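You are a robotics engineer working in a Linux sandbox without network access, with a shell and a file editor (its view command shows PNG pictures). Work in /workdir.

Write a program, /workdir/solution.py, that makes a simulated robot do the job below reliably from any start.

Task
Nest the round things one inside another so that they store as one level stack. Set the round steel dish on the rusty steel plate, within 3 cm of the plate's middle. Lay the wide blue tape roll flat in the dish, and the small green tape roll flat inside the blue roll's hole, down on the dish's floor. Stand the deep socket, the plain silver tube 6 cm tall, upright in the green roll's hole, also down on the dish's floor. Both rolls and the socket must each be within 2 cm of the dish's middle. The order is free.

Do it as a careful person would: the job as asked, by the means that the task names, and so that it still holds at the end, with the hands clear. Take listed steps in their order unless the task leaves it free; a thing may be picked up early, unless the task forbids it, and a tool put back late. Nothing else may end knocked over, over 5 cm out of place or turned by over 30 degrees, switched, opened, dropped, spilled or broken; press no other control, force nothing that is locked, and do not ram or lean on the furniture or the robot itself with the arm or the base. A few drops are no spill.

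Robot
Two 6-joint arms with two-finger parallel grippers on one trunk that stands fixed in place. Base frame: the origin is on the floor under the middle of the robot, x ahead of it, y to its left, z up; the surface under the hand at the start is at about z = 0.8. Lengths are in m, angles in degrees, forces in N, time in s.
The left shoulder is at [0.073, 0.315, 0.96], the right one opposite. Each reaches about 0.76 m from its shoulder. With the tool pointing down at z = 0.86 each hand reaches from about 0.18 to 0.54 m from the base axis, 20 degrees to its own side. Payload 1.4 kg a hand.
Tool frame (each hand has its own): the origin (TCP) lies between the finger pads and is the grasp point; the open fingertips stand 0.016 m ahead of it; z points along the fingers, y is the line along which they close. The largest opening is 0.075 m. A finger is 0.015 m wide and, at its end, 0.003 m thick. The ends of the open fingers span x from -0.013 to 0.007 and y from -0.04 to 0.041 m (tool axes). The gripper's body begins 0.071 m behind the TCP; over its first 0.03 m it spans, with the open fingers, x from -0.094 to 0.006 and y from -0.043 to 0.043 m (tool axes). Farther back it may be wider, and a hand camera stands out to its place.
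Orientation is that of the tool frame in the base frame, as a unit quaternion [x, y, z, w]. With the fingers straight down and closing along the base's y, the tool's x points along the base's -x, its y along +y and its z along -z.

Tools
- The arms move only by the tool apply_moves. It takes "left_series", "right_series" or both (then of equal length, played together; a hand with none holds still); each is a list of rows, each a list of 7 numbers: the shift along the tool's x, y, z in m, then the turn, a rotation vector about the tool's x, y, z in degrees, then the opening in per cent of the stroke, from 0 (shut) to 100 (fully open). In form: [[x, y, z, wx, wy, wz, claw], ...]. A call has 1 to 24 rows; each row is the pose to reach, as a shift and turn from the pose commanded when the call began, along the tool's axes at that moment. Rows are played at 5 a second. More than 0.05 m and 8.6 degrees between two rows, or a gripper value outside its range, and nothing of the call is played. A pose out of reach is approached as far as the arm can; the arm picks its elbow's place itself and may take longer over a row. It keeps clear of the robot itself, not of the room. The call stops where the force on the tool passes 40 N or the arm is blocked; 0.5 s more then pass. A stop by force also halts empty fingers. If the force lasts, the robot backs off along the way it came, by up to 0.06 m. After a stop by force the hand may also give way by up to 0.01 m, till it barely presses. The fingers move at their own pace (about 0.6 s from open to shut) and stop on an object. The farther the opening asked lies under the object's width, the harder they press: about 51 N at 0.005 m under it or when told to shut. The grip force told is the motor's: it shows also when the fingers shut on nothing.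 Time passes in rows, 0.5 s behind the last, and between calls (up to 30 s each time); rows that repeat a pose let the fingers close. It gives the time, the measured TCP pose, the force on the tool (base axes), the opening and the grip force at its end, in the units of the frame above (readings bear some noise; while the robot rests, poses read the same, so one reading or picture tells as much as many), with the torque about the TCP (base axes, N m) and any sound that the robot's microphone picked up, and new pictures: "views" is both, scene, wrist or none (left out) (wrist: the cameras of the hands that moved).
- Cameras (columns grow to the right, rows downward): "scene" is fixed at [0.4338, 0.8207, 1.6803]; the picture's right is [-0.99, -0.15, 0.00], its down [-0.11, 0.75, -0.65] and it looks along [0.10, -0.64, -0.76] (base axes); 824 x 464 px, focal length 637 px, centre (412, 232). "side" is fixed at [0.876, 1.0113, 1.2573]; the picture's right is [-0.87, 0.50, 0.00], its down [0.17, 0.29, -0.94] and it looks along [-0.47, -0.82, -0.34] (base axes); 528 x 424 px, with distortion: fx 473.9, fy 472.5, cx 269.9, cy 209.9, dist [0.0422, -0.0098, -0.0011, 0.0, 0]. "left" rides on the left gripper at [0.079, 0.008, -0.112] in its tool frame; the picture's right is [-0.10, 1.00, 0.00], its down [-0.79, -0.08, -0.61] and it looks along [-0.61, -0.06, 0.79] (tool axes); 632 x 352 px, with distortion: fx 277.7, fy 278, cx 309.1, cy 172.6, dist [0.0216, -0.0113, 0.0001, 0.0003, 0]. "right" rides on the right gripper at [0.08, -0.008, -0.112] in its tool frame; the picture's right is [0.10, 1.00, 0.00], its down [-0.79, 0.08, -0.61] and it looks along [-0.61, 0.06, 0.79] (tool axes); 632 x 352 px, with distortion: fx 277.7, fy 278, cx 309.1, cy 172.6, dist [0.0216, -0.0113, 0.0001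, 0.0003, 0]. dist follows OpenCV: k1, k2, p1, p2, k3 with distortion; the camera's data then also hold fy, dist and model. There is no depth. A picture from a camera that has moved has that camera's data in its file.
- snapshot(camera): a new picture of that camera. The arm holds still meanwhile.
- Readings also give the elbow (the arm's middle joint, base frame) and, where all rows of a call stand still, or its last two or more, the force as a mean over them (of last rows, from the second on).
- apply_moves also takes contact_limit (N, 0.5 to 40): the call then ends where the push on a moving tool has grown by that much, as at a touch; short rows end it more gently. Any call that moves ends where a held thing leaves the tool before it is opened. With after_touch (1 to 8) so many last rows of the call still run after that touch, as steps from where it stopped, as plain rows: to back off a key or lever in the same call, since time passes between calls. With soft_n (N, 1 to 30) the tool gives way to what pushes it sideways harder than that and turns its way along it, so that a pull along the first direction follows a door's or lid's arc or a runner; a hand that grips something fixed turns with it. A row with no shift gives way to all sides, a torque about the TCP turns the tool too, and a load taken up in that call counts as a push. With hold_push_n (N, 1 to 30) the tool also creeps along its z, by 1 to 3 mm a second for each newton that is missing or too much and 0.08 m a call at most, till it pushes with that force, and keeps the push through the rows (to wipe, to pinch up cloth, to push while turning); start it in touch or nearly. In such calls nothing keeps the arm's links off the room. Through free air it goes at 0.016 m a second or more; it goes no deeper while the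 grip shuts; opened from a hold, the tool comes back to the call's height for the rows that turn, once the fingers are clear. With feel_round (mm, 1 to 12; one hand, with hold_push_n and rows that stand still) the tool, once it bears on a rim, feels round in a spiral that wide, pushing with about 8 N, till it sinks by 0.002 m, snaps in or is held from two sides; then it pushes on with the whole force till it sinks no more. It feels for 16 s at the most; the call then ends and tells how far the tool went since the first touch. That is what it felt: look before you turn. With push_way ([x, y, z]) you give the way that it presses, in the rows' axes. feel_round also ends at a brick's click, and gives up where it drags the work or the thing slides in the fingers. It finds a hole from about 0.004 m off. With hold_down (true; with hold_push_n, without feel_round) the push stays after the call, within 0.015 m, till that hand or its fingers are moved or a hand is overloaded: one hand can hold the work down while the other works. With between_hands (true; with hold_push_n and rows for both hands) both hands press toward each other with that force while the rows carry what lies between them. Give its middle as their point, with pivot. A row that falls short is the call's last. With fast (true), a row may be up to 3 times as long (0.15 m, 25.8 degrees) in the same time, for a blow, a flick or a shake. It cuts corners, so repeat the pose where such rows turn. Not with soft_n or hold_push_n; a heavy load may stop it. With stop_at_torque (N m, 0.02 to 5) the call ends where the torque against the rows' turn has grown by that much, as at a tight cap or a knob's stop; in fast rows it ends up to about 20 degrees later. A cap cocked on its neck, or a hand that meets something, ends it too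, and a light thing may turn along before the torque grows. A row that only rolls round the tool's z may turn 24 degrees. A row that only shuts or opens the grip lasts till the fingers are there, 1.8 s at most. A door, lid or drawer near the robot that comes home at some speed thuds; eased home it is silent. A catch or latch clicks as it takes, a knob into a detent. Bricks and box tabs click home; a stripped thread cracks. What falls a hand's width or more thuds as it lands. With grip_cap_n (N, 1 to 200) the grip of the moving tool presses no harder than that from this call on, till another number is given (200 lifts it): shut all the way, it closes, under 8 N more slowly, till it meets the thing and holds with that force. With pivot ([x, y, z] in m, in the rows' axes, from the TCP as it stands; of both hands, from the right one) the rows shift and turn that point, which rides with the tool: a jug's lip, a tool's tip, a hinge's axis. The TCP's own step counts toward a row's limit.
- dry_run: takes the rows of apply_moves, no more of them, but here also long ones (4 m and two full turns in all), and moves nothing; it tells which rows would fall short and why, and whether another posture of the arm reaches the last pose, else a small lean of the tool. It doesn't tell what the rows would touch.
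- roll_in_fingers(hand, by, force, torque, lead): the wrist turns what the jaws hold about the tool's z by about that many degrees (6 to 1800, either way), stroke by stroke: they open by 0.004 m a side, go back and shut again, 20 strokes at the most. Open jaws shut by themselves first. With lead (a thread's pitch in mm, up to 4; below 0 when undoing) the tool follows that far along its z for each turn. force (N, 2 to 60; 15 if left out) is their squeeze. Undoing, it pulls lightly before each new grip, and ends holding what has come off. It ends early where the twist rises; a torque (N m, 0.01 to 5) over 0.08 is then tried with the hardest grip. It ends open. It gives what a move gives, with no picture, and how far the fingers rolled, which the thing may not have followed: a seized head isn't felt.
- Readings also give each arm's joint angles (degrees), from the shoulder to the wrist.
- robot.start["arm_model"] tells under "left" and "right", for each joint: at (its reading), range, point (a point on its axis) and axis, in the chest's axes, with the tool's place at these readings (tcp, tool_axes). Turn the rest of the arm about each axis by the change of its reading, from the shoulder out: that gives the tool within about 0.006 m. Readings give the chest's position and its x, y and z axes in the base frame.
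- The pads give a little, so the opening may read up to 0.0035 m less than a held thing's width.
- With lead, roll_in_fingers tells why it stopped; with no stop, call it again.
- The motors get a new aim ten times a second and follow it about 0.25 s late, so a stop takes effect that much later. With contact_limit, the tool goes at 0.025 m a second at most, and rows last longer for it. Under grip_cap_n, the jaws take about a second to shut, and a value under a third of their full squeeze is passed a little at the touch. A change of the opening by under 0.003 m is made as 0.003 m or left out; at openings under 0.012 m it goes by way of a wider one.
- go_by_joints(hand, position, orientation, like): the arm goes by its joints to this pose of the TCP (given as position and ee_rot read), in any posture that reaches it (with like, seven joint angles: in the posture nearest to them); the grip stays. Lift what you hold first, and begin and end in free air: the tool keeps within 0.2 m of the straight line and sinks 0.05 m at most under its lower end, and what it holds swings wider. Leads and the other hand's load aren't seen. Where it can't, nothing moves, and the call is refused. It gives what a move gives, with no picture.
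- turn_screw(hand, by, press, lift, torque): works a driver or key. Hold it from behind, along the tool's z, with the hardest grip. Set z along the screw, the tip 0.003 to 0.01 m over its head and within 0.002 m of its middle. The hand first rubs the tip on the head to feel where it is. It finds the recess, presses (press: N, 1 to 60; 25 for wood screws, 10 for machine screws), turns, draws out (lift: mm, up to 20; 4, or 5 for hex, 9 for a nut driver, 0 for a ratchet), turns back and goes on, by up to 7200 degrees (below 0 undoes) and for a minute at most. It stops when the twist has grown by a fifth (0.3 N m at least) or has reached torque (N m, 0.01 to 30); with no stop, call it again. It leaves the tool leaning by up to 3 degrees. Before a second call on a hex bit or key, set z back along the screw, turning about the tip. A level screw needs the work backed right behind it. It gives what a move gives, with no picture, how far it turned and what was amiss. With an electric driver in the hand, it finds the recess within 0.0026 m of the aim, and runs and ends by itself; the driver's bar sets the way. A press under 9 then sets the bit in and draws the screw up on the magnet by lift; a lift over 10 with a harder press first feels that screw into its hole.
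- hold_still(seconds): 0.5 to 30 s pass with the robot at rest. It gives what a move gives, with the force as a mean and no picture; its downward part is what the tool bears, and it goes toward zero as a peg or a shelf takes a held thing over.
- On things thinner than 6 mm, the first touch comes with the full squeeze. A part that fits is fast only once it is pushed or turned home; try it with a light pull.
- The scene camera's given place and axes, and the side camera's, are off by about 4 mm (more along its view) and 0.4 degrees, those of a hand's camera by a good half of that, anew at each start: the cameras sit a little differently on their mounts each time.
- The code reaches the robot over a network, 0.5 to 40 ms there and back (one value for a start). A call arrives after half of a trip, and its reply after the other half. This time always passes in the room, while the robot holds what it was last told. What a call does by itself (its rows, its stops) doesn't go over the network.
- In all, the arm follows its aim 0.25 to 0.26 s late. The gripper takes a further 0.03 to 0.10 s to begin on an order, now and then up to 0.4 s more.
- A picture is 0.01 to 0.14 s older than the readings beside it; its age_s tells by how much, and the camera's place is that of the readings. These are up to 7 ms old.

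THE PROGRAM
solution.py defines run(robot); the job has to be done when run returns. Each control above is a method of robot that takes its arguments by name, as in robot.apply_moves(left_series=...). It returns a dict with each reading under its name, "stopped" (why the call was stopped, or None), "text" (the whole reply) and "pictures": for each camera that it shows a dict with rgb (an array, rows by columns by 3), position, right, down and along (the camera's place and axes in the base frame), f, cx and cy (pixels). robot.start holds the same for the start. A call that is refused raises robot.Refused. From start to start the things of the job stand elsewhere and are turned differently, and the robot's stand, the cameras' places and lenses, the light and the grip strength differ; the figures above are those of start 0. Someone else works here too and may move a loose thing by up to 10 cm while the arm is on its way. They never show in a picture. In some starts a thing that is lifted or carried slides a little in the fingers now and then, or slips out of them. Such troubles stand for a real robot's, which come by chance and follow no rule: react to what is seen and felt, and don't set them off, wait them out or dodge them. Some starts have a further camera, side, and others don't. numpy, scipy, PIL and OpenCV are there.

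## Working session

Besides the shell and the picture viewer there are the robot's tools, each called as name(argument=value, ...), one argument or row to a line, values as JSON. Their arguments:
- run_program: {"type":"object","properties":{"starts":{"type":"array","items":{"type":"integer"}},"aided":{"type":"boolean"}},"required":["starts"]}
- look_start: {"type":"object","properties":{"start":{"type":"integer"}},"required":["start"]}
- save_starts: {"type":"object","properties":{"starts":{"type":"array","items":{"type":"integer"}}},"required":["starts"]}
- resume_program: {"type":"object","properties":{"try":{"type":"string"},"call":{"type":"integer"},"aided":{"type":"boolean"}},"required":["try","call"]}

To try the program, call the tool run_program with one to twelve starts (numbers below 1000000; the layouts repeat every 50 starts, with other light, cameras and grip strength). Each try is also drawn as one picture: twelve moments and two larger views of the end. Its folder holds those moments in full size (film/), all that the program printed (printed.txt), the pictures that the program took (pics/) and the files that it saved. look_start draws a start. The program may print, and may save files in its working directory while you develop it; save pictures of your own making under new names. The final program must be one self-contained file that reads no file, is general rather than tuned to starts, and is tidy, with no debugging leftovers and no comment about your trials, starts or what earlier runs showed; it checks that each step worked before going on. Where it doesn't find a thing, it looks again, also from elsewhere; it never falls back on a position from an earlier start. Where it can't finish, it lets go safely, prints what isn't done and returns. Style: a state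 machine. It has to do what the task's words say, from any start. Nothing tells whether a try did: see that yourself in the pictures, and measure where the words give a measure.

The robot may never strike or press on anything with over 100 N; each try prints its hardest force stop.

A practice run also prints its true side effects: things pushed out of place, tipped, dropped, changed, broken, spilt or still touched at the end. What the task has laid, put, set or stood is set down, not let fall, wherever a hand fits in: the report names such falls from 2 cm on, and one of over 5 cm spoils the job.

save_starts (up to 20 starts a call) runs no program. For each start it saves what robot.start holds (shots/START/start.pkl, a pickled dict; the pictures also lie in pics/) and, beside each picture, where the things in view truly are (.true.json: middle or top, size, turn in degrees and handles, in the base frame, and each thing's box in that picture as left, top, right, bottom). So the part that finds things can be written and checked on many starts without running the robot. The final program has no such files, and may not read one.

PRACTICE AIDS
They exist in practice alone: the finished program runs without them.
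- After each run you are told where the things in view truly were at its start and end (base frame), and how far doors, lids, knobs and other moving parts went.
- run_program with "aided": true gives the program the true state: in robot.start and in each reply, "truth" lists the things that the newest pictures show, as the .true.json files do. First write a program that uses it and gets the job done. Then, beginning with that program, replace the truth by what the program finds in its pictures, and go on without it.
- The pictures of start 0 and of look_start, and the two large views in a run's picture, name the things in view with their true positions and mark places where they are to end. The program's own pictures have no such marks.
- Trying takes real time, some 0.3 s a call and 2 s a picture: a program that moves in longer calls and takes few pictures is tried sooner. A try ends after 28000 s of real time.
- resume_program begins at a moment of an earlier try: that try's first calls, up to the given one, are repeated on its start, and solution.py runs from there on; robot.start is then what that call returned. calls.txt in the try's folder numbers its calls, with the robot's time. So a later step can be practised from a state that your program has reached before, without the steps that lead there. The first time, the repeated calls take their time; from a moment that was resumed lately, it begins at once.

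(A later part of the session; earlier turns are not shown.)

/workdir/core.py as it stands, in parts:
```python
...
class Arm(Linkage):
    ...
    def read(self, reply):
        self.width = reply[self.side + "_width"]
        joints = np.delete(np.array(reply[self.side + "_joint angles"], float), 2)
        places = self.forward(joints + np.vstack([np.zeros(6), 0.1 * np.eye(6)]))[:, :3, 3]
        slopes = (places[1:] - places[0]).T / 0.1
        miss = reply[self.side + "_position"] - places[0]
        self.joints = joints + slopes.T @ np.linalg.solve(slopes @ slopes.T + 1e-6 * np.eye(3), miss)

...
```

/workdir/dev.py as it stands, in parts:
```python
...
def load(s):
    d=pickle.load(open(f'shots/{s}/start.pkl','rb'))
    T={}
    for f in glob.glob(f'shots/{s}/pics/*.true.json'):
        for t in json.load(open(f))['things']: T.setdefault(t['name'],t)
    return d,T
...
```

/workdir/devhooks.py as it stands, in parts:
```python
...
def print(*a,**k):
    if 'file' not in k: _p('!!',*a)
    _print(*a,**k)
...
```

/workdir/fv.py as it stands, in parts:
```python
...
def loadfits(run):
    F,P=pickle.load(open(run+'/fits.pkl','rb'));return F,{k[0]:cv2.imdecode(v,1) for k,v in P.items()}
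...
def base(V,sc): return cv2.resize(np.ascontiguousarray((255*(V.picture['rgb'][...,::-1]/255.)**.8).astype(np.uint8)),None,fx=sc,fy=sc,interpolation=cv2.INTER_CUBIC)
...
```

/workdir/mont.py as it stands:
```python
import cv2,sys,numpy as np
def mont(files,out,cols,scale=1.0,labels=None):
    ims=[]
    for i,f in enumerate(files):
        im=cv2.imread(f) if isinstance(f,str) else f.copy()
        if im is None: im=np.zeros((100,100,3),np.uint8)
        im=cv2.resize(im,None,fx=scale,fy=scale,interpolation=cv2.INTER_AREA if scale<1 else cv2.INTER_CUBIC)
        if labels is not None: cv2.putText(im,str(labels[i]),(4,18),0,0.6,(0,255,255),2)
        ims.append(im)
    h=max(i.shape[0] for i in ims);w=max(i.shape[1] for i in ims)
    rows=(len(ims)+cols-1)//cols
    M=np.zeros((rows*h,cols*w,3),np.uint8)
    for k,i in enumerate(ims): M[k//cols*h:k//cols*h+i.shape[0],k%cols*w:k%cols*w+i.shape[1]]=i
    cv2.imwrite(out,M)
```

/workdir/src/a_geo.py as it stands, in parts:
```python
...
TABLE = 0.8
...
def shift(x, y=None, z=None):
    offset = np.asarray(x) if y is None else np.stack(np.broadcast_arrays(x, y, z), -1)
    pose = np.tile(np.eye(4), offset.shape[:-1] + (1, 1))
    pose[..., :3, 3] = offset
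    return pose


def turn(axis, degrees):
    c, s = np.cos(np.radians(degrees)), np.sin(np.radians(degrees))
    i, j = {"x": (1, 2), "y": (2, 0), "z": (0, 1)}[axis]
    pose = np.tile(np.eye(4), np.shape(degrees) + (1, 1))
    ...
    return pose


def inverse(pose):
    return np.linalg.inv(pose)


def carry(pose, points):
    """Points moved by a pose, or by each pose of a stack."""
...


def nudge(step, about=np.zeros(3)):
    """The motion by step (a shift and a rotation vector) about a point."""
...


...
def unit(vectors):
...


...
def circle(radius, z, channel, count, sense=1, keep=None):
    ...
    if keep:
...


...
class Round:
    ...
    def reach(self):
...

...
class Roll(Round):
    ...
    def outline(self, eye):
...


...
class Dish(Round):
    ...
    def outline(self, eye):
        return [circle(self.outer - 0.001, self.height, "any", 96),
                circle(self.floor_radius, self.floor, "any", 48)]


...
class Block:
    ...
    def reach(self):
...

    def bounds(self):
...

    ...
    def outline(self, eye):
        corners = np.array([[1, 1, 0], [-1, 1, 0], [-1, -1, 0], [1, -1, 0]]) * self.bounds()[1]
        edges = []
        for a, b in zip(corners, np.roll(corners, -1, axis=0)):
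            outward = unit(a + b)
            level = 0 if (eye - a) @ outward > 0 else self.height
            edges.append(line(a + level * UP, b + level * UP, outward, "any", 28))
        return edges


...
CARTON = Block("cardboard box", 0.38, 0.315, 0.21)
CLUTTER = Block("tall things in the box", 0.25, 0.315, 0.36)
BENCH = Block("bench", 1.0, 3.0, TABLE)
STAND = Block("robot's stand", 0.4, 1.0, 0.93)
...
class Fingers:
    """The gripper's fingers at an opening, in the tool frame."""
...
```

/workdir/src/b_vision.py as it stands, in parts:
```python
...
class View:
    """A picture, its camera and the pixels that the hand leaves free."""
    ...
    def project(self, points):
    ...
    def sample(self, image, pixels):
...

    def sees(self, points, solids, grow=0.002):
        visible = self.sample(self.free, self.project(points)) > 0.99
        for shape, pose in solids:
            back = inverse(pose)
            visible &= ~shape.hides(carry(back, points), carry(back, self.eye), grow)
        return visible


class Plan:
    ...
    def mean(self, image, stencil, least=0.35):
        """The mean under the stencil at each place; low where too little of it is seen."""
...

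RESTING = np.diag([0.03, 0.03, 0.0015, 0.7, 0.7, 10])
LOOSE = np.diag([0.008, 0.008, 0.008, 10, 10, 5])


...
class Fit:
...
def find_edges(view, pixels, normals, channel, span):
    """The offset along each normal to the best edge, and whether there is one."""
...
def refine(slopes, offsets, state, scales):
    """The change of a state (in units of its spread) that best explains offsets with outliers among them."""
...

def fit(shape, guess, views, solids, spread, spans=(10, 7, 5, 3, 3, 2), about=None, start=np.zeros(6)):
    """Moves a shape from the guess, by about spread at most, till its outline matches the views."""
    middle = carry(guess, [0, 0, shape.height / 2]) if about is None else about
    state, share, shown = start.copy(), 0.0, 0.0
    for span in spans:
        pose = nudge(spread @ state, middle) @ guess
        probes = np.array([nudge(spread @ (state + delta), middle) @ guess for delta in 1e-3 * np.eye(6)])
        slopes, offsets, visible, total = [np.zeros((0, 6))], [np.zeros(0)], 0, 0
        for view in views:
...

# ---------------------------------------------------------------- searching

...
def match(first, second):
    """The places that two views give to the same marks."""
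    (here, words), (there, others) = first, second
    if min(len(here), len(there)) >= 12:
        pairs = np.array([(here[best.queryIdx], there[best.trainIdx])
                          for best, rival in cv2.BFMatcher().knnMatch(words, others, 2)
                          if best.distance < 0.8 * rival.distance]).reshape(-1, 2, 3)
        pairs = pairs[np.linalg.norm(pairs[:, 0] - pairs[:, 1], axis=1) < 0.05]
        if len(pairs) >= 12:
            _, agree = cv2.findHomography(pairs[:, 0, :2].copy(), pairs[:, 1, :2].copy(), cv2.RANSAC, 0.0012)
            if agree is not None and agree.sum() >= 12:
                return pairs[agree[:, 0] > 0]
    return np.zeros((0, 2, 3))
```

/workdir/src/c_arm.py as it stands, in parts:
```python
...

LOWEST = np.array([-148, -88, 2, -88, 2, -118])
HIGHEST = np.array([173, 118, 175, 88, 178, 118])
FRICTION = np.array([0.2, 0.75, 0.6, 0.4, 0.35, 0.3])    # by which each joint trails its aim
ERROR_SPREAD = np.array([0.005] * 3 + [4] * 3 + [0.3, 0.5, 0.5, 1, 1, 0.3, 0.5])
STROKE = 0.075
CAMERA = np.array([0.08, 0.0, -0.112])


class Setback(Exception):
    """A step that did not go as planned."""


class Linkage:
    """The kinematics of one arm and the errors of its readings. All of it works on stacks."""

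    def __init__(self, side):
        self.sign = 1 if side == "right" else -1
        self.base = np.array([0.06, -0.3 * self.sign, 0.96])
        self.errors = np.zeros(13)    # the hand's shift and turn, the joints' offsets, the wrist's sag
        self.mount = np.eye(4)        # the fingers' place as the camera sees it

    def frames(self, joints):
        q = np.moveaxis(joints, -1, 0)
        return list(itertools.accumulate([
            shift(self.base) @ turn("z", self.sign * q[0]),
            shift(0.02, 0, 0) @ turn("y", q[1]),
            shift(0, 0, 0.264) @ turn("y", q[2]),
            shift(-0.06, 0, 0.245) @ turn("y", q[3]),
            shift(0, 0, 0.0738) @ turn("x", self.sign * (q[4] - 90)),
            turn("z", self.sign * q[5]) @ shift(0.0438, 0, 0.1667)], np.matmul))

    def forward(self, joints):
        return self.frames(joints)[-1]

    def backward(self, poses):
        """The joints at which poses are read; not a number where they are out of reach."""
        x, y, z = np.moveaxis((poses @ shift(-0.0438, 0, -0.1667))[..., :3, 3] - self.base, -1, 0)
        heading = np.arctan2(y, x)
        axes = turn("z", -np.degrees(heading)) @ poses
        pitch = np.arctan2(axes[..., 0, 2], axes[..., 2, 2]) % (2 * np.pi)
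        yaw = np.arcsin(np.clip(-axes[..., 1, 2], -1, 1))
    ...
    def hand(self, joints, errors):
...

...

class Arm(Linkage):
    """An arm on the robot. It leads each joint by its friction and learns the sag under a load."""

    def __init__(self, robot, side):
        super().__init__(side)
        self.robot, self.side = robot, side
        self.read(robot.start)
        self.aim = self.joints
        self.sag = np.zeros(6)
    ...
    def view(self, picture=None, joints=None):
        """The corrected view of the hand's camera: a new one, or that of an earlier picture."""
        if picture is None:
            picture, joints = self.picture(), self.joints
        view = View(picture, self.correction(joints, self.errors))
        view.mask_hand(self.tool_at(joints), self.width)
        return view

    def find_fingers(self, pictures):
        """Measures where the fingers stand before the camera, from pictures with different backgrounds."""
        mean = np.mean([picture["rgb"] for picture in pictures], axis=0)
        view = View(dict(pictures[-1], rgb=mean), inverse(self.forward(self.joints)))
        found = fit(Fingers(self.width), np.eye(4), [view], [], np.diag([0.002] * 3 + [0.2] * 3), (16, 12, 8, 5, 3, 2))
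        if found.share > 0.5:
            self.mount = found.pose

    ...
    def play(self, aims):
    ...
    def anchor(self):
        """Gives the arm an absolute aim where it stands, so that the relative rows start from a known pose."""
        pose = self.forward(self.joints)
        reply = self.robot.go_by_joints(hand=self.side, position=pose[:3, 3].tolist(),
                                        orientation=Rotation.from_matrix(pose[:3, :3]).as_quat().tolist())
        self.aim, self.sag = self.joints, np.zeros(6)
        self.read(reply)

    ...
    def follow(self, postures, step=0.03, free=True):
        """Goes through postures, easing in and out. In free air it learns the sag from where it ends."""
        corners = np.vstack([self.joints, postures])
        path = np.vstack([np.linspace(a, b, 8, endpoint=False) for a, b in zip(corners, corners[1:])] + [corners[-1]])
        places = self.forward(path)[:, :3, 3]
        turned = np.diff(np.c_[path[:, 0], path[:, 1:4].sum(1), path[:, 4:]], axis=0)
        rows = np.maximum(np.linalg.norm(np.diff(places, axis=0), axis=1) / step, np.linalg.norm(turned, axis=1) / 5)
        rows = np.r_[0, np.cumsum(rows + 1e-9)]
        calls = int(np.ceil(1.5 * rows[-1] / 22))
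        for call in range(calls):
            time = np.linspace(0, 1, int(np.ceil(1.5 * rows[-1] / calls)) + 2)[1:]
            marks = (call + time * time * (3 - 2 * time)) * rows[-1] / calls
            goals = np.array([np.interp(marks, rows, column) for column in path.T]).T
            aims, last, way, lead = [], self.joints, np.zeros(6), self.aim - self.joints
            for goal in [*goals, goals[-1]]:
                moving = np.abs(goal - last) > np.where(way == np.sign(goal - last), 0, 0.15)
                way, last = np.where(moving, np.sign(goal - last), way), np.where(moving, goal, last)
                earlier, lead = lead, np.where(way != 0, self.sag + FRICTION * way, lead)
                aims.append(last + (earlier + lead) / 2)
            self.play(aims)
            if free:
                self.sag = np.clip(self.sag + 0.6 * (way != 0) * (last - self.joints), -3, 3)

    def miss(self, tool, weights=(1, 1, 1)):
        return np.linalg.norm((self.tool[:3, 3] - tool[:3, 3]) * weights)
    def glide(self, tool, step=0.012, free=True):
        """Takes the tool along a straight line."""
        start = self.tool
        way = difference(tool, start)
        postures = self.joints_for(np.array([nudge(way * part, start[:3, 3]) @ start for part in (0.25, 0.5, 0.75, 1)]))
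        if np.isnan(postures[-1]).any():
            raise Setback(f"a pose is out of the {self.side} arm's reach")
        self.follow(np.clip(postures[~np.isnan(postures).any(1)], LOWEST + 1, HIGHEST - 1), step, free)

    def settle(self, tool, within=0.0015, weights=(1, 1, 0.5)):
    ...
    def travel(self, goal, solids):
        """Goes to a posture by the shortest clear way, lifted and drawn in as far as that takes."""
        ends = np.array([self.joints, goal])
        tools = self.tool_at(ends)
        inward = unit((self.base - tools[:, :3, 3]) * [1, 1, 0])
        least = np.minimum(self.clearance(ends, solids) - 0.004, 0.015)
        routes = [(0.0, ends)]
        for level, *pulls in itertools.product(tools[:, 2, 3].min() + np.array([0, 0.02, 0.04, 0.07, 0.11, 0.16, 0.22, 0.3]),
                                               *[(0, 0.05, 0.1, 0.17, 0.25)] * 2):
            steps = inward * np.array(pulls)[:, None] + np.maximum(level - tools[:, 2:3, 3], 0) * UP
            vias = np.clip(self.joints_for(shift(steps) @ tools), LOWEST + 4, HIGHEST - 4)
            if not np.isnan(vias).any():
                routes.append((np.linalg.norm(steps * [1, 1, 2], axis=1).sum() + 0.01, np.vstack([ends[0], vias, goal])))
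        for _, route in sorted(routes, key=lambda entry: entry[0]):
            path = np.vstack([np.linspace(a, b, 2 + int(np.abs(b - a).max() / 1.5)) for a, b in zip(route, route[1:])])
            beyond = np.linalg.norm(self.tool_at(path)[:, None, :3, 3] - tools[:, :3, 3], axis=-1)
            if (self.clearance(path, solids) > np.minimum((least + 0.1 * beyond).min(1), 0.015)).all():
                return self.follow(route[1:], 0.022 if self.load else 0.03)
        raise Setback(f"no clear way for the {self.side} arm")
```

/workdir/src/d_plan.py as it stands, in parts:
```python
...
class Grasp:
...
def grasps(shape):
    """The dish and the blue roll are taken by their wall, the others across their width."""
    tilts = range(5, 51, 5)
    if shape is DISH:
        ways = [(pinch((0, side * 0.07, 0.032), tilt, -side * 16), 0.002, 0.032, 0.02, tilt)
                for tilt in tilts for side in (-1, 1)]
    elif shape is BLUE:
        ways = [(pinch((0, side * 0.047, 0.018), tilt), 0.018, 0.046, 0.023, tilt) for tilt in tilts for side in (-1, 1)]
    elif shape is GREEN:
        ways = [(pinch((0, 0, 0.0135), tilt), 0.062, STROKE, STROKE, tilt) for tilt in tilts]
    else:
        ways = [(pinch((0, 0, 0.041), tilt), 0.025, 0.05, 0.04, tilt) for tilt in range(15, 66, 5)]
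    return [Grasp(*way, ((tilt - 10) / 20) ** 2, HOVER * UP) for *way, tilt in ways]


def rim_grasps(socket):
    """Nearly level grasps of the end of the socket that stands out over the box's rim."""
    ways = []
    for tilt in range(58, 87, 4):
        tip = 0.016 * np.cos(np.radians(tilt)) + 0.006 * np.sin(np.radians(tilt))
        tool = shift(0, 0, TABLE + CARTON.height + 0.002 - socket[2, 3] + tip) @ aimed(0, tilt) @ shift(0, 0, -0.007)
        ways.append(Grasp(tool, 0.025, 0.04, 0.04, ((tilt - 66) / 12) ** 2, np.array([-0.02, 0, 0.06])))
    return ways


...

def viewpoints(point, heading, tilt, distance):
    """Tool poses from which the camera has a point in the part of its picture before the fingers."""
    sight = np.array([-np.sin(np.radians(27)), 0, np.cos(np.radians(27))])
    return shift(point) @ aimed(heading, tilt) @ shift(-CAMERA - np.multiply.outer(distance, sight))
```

```bash
cd /workdir
python3 - <<'E'
from fv import *
F,P=loadfits('runs/009_start25');F0,P0=loadfits('runs/009_start0')
ims=[P[5],P0[5],P[51],P[56],P[74]]
import re
ids=[int(x) for x in re.findall(r'view socket (\d+)',open('runs/009_start0/log.txt').read())];print(ids);ims.append(P0[ids[0]])
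ims=[cv2.resize(np.ascontiguousarray(i[...,::-1]),(790,440),interpolation=cv2.INTER_CUBIC) for i in ims]
mont(ims,'v/a.png',2,1,list(range(6)))
E
```

```text
[51, 69]
```

View /workdir/v/a.png

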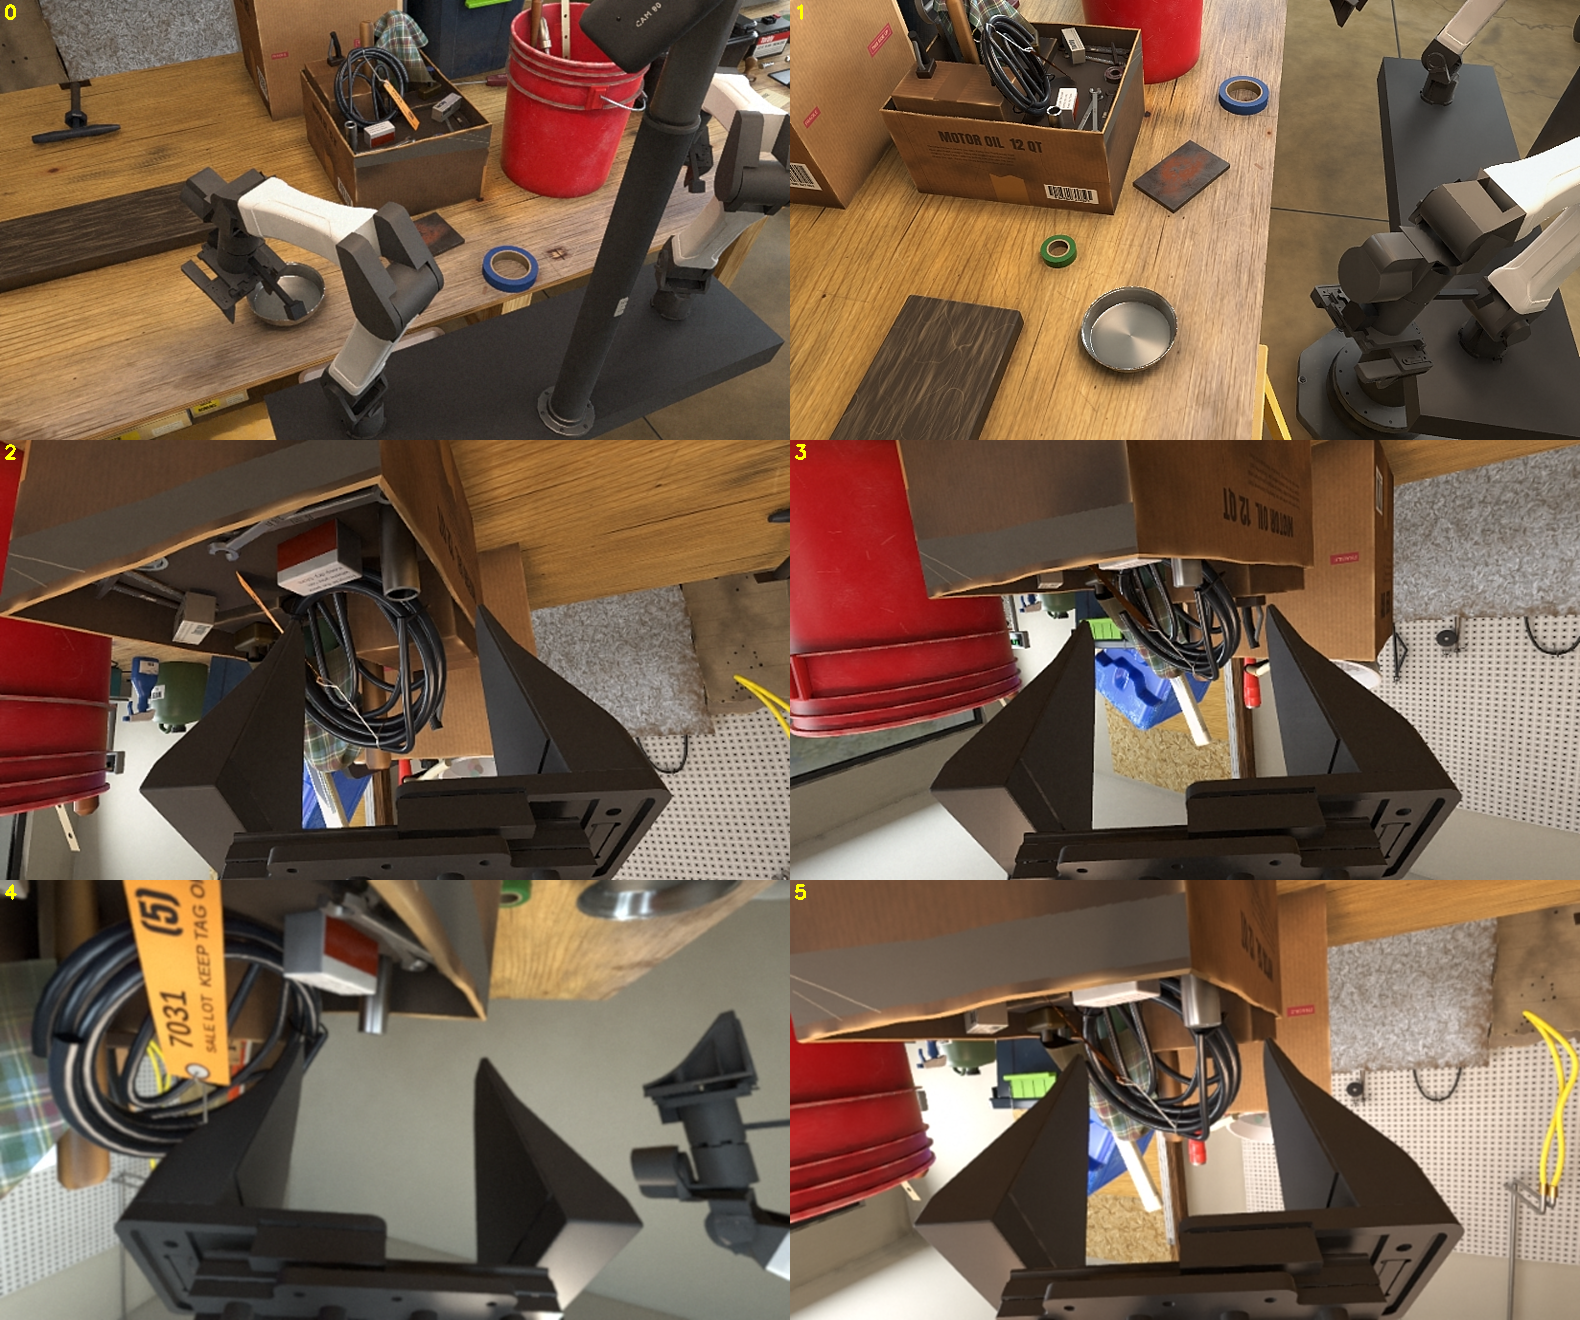

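```bash
cd /workdir && cp -r src src_ctx2 && python3 - <<'E'
p='src/c_arm.py';s=open(p).read()
a=s.index('LOWEST =');b=s.index('class Arm(Linkage)')
s=s[:a]+'''LOWEST = np.array([-148, -88, 2, -88, 2, -118])
HIGHEST = np.array([173, 118, 175, 88, 178, 118])
HOME = np.array([0, 26.8, 93.2, 59.7, 90, 0])            # the posture in which the tool's place reads true
FRICTION = np.array([0.2, 0.75, 0.6, 0.4, 0.35, 0.3])    # by which each joint trails its aim
DROOP = np.array([0, 0.3, 0, 0.5, 0, 0])                 # of each joint, with its link held out level
PLAY = 0.12                                              # of each joint, from one move to the next
ERROR_SPREAD = np.array([0.35, 0.25, 0.25, 2.5, 2, 2.5] + [0.001] * 3 + [0.25] * 3)
STROKE = 0.075
CAMERA = np.array([0.08, 0.0, -0.112])


class Setback(Exception):
    """A step that did not go as planned."""


class Linkage:
    """The kinematics of one arm and the errors of its readings. All of it works on stacks."""

    def __init__(self, side):
        self.sign = 1 if side == "right" else -1
        self.base = np.array([0.06, -0.3 * self.sign, 0.96])
        self.mount = np.eye(4)    # the fingers' place as the camera sees it
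        self.assume(np.zeros(12))

    def assume(self, errors):
        """Takes on the joints' offsets and the shift and turn of the hand."""
        self.bias, self.wrist = errors[:6], nudge(errors[6:])
        self.origin = shift(self.forward(HOME)[:3, 3] - self.forward(HOME + self.offsets(HOME))[:3, 3])

    def offsets(self, joints):
        return self.bias + DROOP * np.sin(np.radians(np.cumsum(joints * [0, 1, 1, 1, 0, 0], -1)))

    def frames(self, joints):
        q = np.moveaxis(joints, -1, 0)
        return list(itertools.accumulate([
            shift(self.base) @ turn("z", self.sign * q[0]),
            shift(0.02, 0, 0) @ turn("y", q[1]),
            shift(0, 0, 0.264) @ turn("y", q[2]),
            shift(-0.06, 0, 0.245) @ turn("y", q[3]),
            shift(0, 0, 0.0738) @ turn("x", self.sign * (q[4] - 90)),
            turn("z", self.sign * q[5]) @ shift(0.0438, 0, 0.1667)], np.matmul))

    def forward(self, joints):
        return self.frames(joints)[-1]

    def backward(self, poses):
        """The joints at which poses are read; the elbow is straight where they are out of reach."""
        x, y, z = np.moveaxis((poses @ shift(-0.0438, 0, -0.1667))[..., :3, 3] - self.base, -1, 0)
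        heading = np.arctan2(y, x)
        axes = turn("z", -np.degrees(heading)) @ poses
        pitch = np.arctan2(axes[..., 0, 2], axes[..., 2, 2]) % (2 * np.pi)
        yaw = np.arcsin(np.clip(-axes[..., 1, 2], -1, 1))
        roll = np.arctan2(axes[..., 1, 0], axes[..., 1, 1])
        out, up = np.hypot(x, y) - 0.02 - 0.0738 * np.sin(pitch), z - 0.0738 * np.cos(pitch)
        upper, lower = 0.264, np.hypot(0.245, 0.06)
        bend = np.arccos(np.clip((out ** 2 + up ** 2 - upper ** 2 - lower ** 2) / (2 * upper * lower), -1, 1))
        shoulder = np.arctan2(out, up) - np.arctan2(lower * np.sin(bend), upper + lower * np.cos(bend))
        elbow = bend + np.arctan2(0.06, 0.245)
        return np.degrees(np.stack([self.sign * heading, shoulder, elbow, pitch - shoulder - elbow,
                                    np.pi / 2 + self.sign * yaw, self.sign * roll], -1))

    def tool_at(self, joints):
        return self.origin @ self.forward(joints + self.offsets(joints)) @ self.wrist

    def joints_for(self, tools):
        joints = self.backward(inverse(self.origin) @ tools @ inverse(self.wrist))
        return joints - self.offsets(joints)

    def correction(self, joints, play=0.0):
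        """The motion that takes the camera from where it is read to where it is."""
        return self.tool_at(joints + play) @ inverse(self.forward(joints) @ self.mount)

    def heading(self, point):
        return np.degrees(np.arctan2(point[1] - self.base[1], point[0] - self.base[0]))

    @staticmethod
    def strain(joints):
        """The cost of a posture: infinite at the joints' limits and with the elbow straight."""
        room = np.minimum(np.minimum(joints - LOWEST, HIGHEST - joints).min(-1), (joints[..., 2] - 18) / 2)
        cost = ((joints[..., 4] - 90) / 35) ** 2 + (joints[..., 5] / 80) ** 2 + 12 / np.maximum(room, 1)
        return np.where(room > 3, cost, np.inf)

    def calibrate(self, postures, eyes, matches):
        """Finds the errors with which all views agree on the places of marks on the bench."""
        which = np.vstack([np.tile(key, (len(pairs), 1)) for key, pairs in matches.items()])
        rays = np.vstack(list(matches.values())) - eyes[which]
        spread = 0.003 * np.linalg.norm(rays, axis=-1).mean(1, keepdims=True)
        undo = inverse(self.correction(postures))

        def gaps(state):
            self.assume(state[:12] * ERROR_SPREAD)
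            moves = self.correction(postures, PLAY * state[12:].reshape(-1, 6)) @ undo
            eye = carry(moves, eyes[:, None])[which, 0]
            ray = (moves[which, :3, :3] @ rays[..., None])[..., 0]
            spots = eye + ray * (TABLE - eye[..., 2:]) / ray[..., 2:]
            return ((spots[:, 0, :2] - spots[:, 1, :2]) / spread).ravel()

        state = np.zeros(12 + postures.size)
        for scale in (60, 20, 8, 4, 3):
            offsets = gaps(state)
            slopes = np.array([(offsets - gaps(state + delta)) * 1e3 for delta in 1e-3 * np.eye(len(state))]).T
            state += refine(slopes, offsets, state, (scale, scale))
        self.assume(state[:12] * ERROR_SPREAD)


'''+s[b:]
s=s.replace("View(picture, self.correction(joints, self.errors))","View(picture, self.correction(joints))")
s=s.replace("fit(Fingers(self.width), np.eye(4), [view], [],","fit(Fingers(self.width), np.eye(4), view, [],")
s=s.replace('''        reply = self.robot.go_by_joints(hand=self.side, position=pose[:3, 3].tolist(),
                                        orientation=Rotation.from_matrix(pose[:3, :3]).as_quat().tolist())
''','''        reply = self.robot.go_by_joints(hand=self.side, position=pose[:3, 3].tolist(),
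                                        orientation=Rotation.from_matrix(pose[:3, :3]).as_quat().tolist(),
                                        like=np.insert(self.joints, 2, 0).tolist())
''')
s=s.replace('''            self.play(aims)
            if free:
''','''            self.play(aims)
            if np.abs(last - self.joints).max() > 7:
                raise Setback(f"the {self.side} arm is held back")
            if free:
''')
s=s.replace('''        if np.isnan(postures[-1]).any():
            raise Setback(f"a pose is out of the {self.side} arm's reach")
        self.follow(np.clip(postures[~np.isnan(postures).any(1)], LOWEST + 1, HIGHEST - 1), step, free)
''','''        self.follow(np.clip(postures, LOWEST + [1, 1, 15, 1, 1, 1], HIGHEST - 1), step, free)
''')
s=s.replace('''            if not np.isnan(vias).any():
''','''            if (vias[:, 2] > 22).all() and (np.abs(vias[:, 0] - ends[:, 0]) < 25).all():
''')
open(p,'w').write(s)

p='src/b_vision.py';s=open(p).read()
a=s.index('def fit(shape');b=s.index('# ---------------------------------------------------------------- searching')
s=s[:a]+'''def fit(shape, guess, view, solids, spread, spans=(12, 8, 5, 3, 3, 2), about=None, start=np.zeros(6)):
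    """Moves a shape from the guess, by about spread at most, till its outline matches the view."""
    middle = carry(guess, [0, 0, shape.height / 2]) if about is None else about
    state, share, shown = start.copy(), 0.0, 0.0
    for span in spans:
        pose = nudge(spread @ state, middle) @ guess
        probes = np.array([nudge(spread @ (state + delta), middle) @ guess for delta in 1e-3 * np.eye(6)])
        slopes, offsets, visible, total = [np.zeros((0, 6))], [np.zeros(0)], 0, 0
        for edge in shape.outline(carry(inverse(pose), view.eye)):
            points = carry(pose, edge.points)
            keep = view.sees(points, solids) & view.sees(points, [(shape, pose)], -0.001)
            visible, total = visible + keep.sum(), total + len(keep)
            if keep.any():
                local = edge.points[keep]
                pixels, ahead, outside = (view.project(carry(pose, local + 1e-4 * way))
                                          for way in (0, edge.along[keep], edge.outward[keep]))
                normals = unit(ahead - pixels)[:, ::-1] * [1, -1]
                normals *= np.where(((outside - pixels) * normals).sum(1) < 0, -1, 1)[:, None]
                offset, found = find_edges(view, pixels, normals, edge.channel, span)
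                moved = ((view.project(carry(probes, local)) - pixels) * normals).sum(-1)
                slopes.append(1e3 * moved.T[found])
                offsets.append(offset[found])
        slopes, offsets = np.vstack(slopes), np.concatenate(offsets)
        share, shown = (np.abs(offsets) < 1.3).sum() / max(visible, 20), visible / total
        state += refine(slopes, offsets, state, span * np.array([0.7, 0.5, 0.35, 0.35]))
    return Fit(nudge(spread @ state, middle) @ guess, share, shown)


def fit_widely(shape, guess, view, solids, spread, about=None):
    """The best of fits that begin all round the guess."""
    best = fit(shape, guess, view, solids, spread, about=about)
    for start in np.random.default_rng(0).normal(size=(14, 6)):
        if best.share < 0.85:
            found = fit(shape, guess, view, solids, spread, (16, 12, 9, 7, 5, 3, 3, 2), about, start)
            best = max(best, found, key=lambda entry: entry.share * entry.shown ** 0.3)
    return best


'''+s[b:]
s=s.replace('''RESTING = np.diag([0.03, 0.03, 0.0015, 0.7, 0.7, 10])
LOOSE = np.diag([0.008, 0.008, 0.008, 10, 10, 5])
''','''RESTING = np.diag([0.03, 0.03, 0.002, 0.8, 0.8, 10])
SEATED = np.diag([0.004, 0.004, 0.0007, 0.5, 0.5, 5])
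LOOSE = np.diag([0.008, 0.008, 0.008, 10, 10, 5])
''')
s=s.replace('''        visible = self.sample(self.free, self.project(points)) > 0.99
''','''        if not len(points):
            return np.zeros(0, bool)
        visible = self.sample(self.free, self.project(points)) > 0.99
''')
s=s.replace('''    """The places that two views give to the same marks."""''','''    """The places that two views give to a sample of the marks that both show."""''')
s=s.replace('''                return pairs[agree[:, 0] > 0]
''','''                return np.random.default_rng(0).permutation(pairs[agree[:, 0] > 0])[:16]
''')
open(p,'w').write(s)

p='src/a_geo.py';s=open(p).read()
s=s.replace('''        corners = np.array([[1, 1, 0], [-1, 1, 0], [-1, -1, 0], [1, -1, 0]]) * self.bounds()[1]
''','''        corners = np.array([[1, 1, 0], [-1, 1, 0], [-1, -1, 0], [1, -1, 0]]) * (self.bounds()[1] - 0.0006)
''')
s=s.replace("circle(self.outer - 0.001, self.height, \"any\", 96)","circle(self.outer - 0.0006, self.height, \"any\", 96)")
s=s.replace('''BENCH = Block(''','''PLANK = Block("plank", 0.9, 0.2, 0.04)
BENCH = Block(''')
open(p,'w').write(s)

p='src/d_plan.py';s=open(p).read()
a=s.index('def viewpoints')
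s=s[:a]+'''def viewpoints(point, orientation, distance):
    """Tool poses from which the camera has a point in the part of its picture before the fingers."""
    sight = np.array([-np.sin(np.radians(27)), 0, np.cos(np.radians(27))])
    return shift(point) @ orientation @ shift(-CAMERA - np.multiply.outer(distance, sight))
'''
s=s.replace("TABLE + CARTON.height + 0.002 - socket","TABLE + CARTON.height + 0.003 - socket").replace("range(58, 87, 4)","range(58, 91, 4)").replace("Grasp(tool, 0.025, 0.04, 0.04,","Grasp(tool, 0.025, 0.044, 0.044,")
s=s.replace("side * 0.047, 0.018), tilt), 0.018, 0.046, 0.023","side * 0.047, 0.02), tilt), 0.018, 0.04, 0.023")
open(p,'w').write(s)
E
python3 - <<'E'
import sys;sys.path.insert(0,'/workdir')
from dev import *
d,T=load(0);print([k for k in T]);
for s in (0,10,25):
    d,T=load(s);print(T['deep socket']['centre'],[(k,v['centre'],v['size'],v['yaw']) for k,v in T.items() if any(w in k for w in('plank','board','socket','drawer','wood'))])
E
```

```text
['steel parts dish', 'steel plate', 'masking tape', 'insulating tape', 'deep socket', 'drift punch', 'red pail', 'ball bearing race', 'rusty 11 mm combination wrench', '9 mm combination wrench', 'pail handle', 'spark plug box', 'steel case lid', '3/8 in combination wrench']
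[0.768, 0.065, 0.994] [('deep socket', [0.768, 0.065, 0.994], [0.025, 0.025, 0.06], -90.0)]
[0.618, 0.115, 0.994] [('deep socket', [0.618, 0.115, 0.994], [0.025, 0.025, 0.06], -90.0)]
[0.618, 0.115, 0.994] [('deep socket', [0.618, 0.115, 0.994], [0.025, 0.025, 0.06], -90.0)]
```

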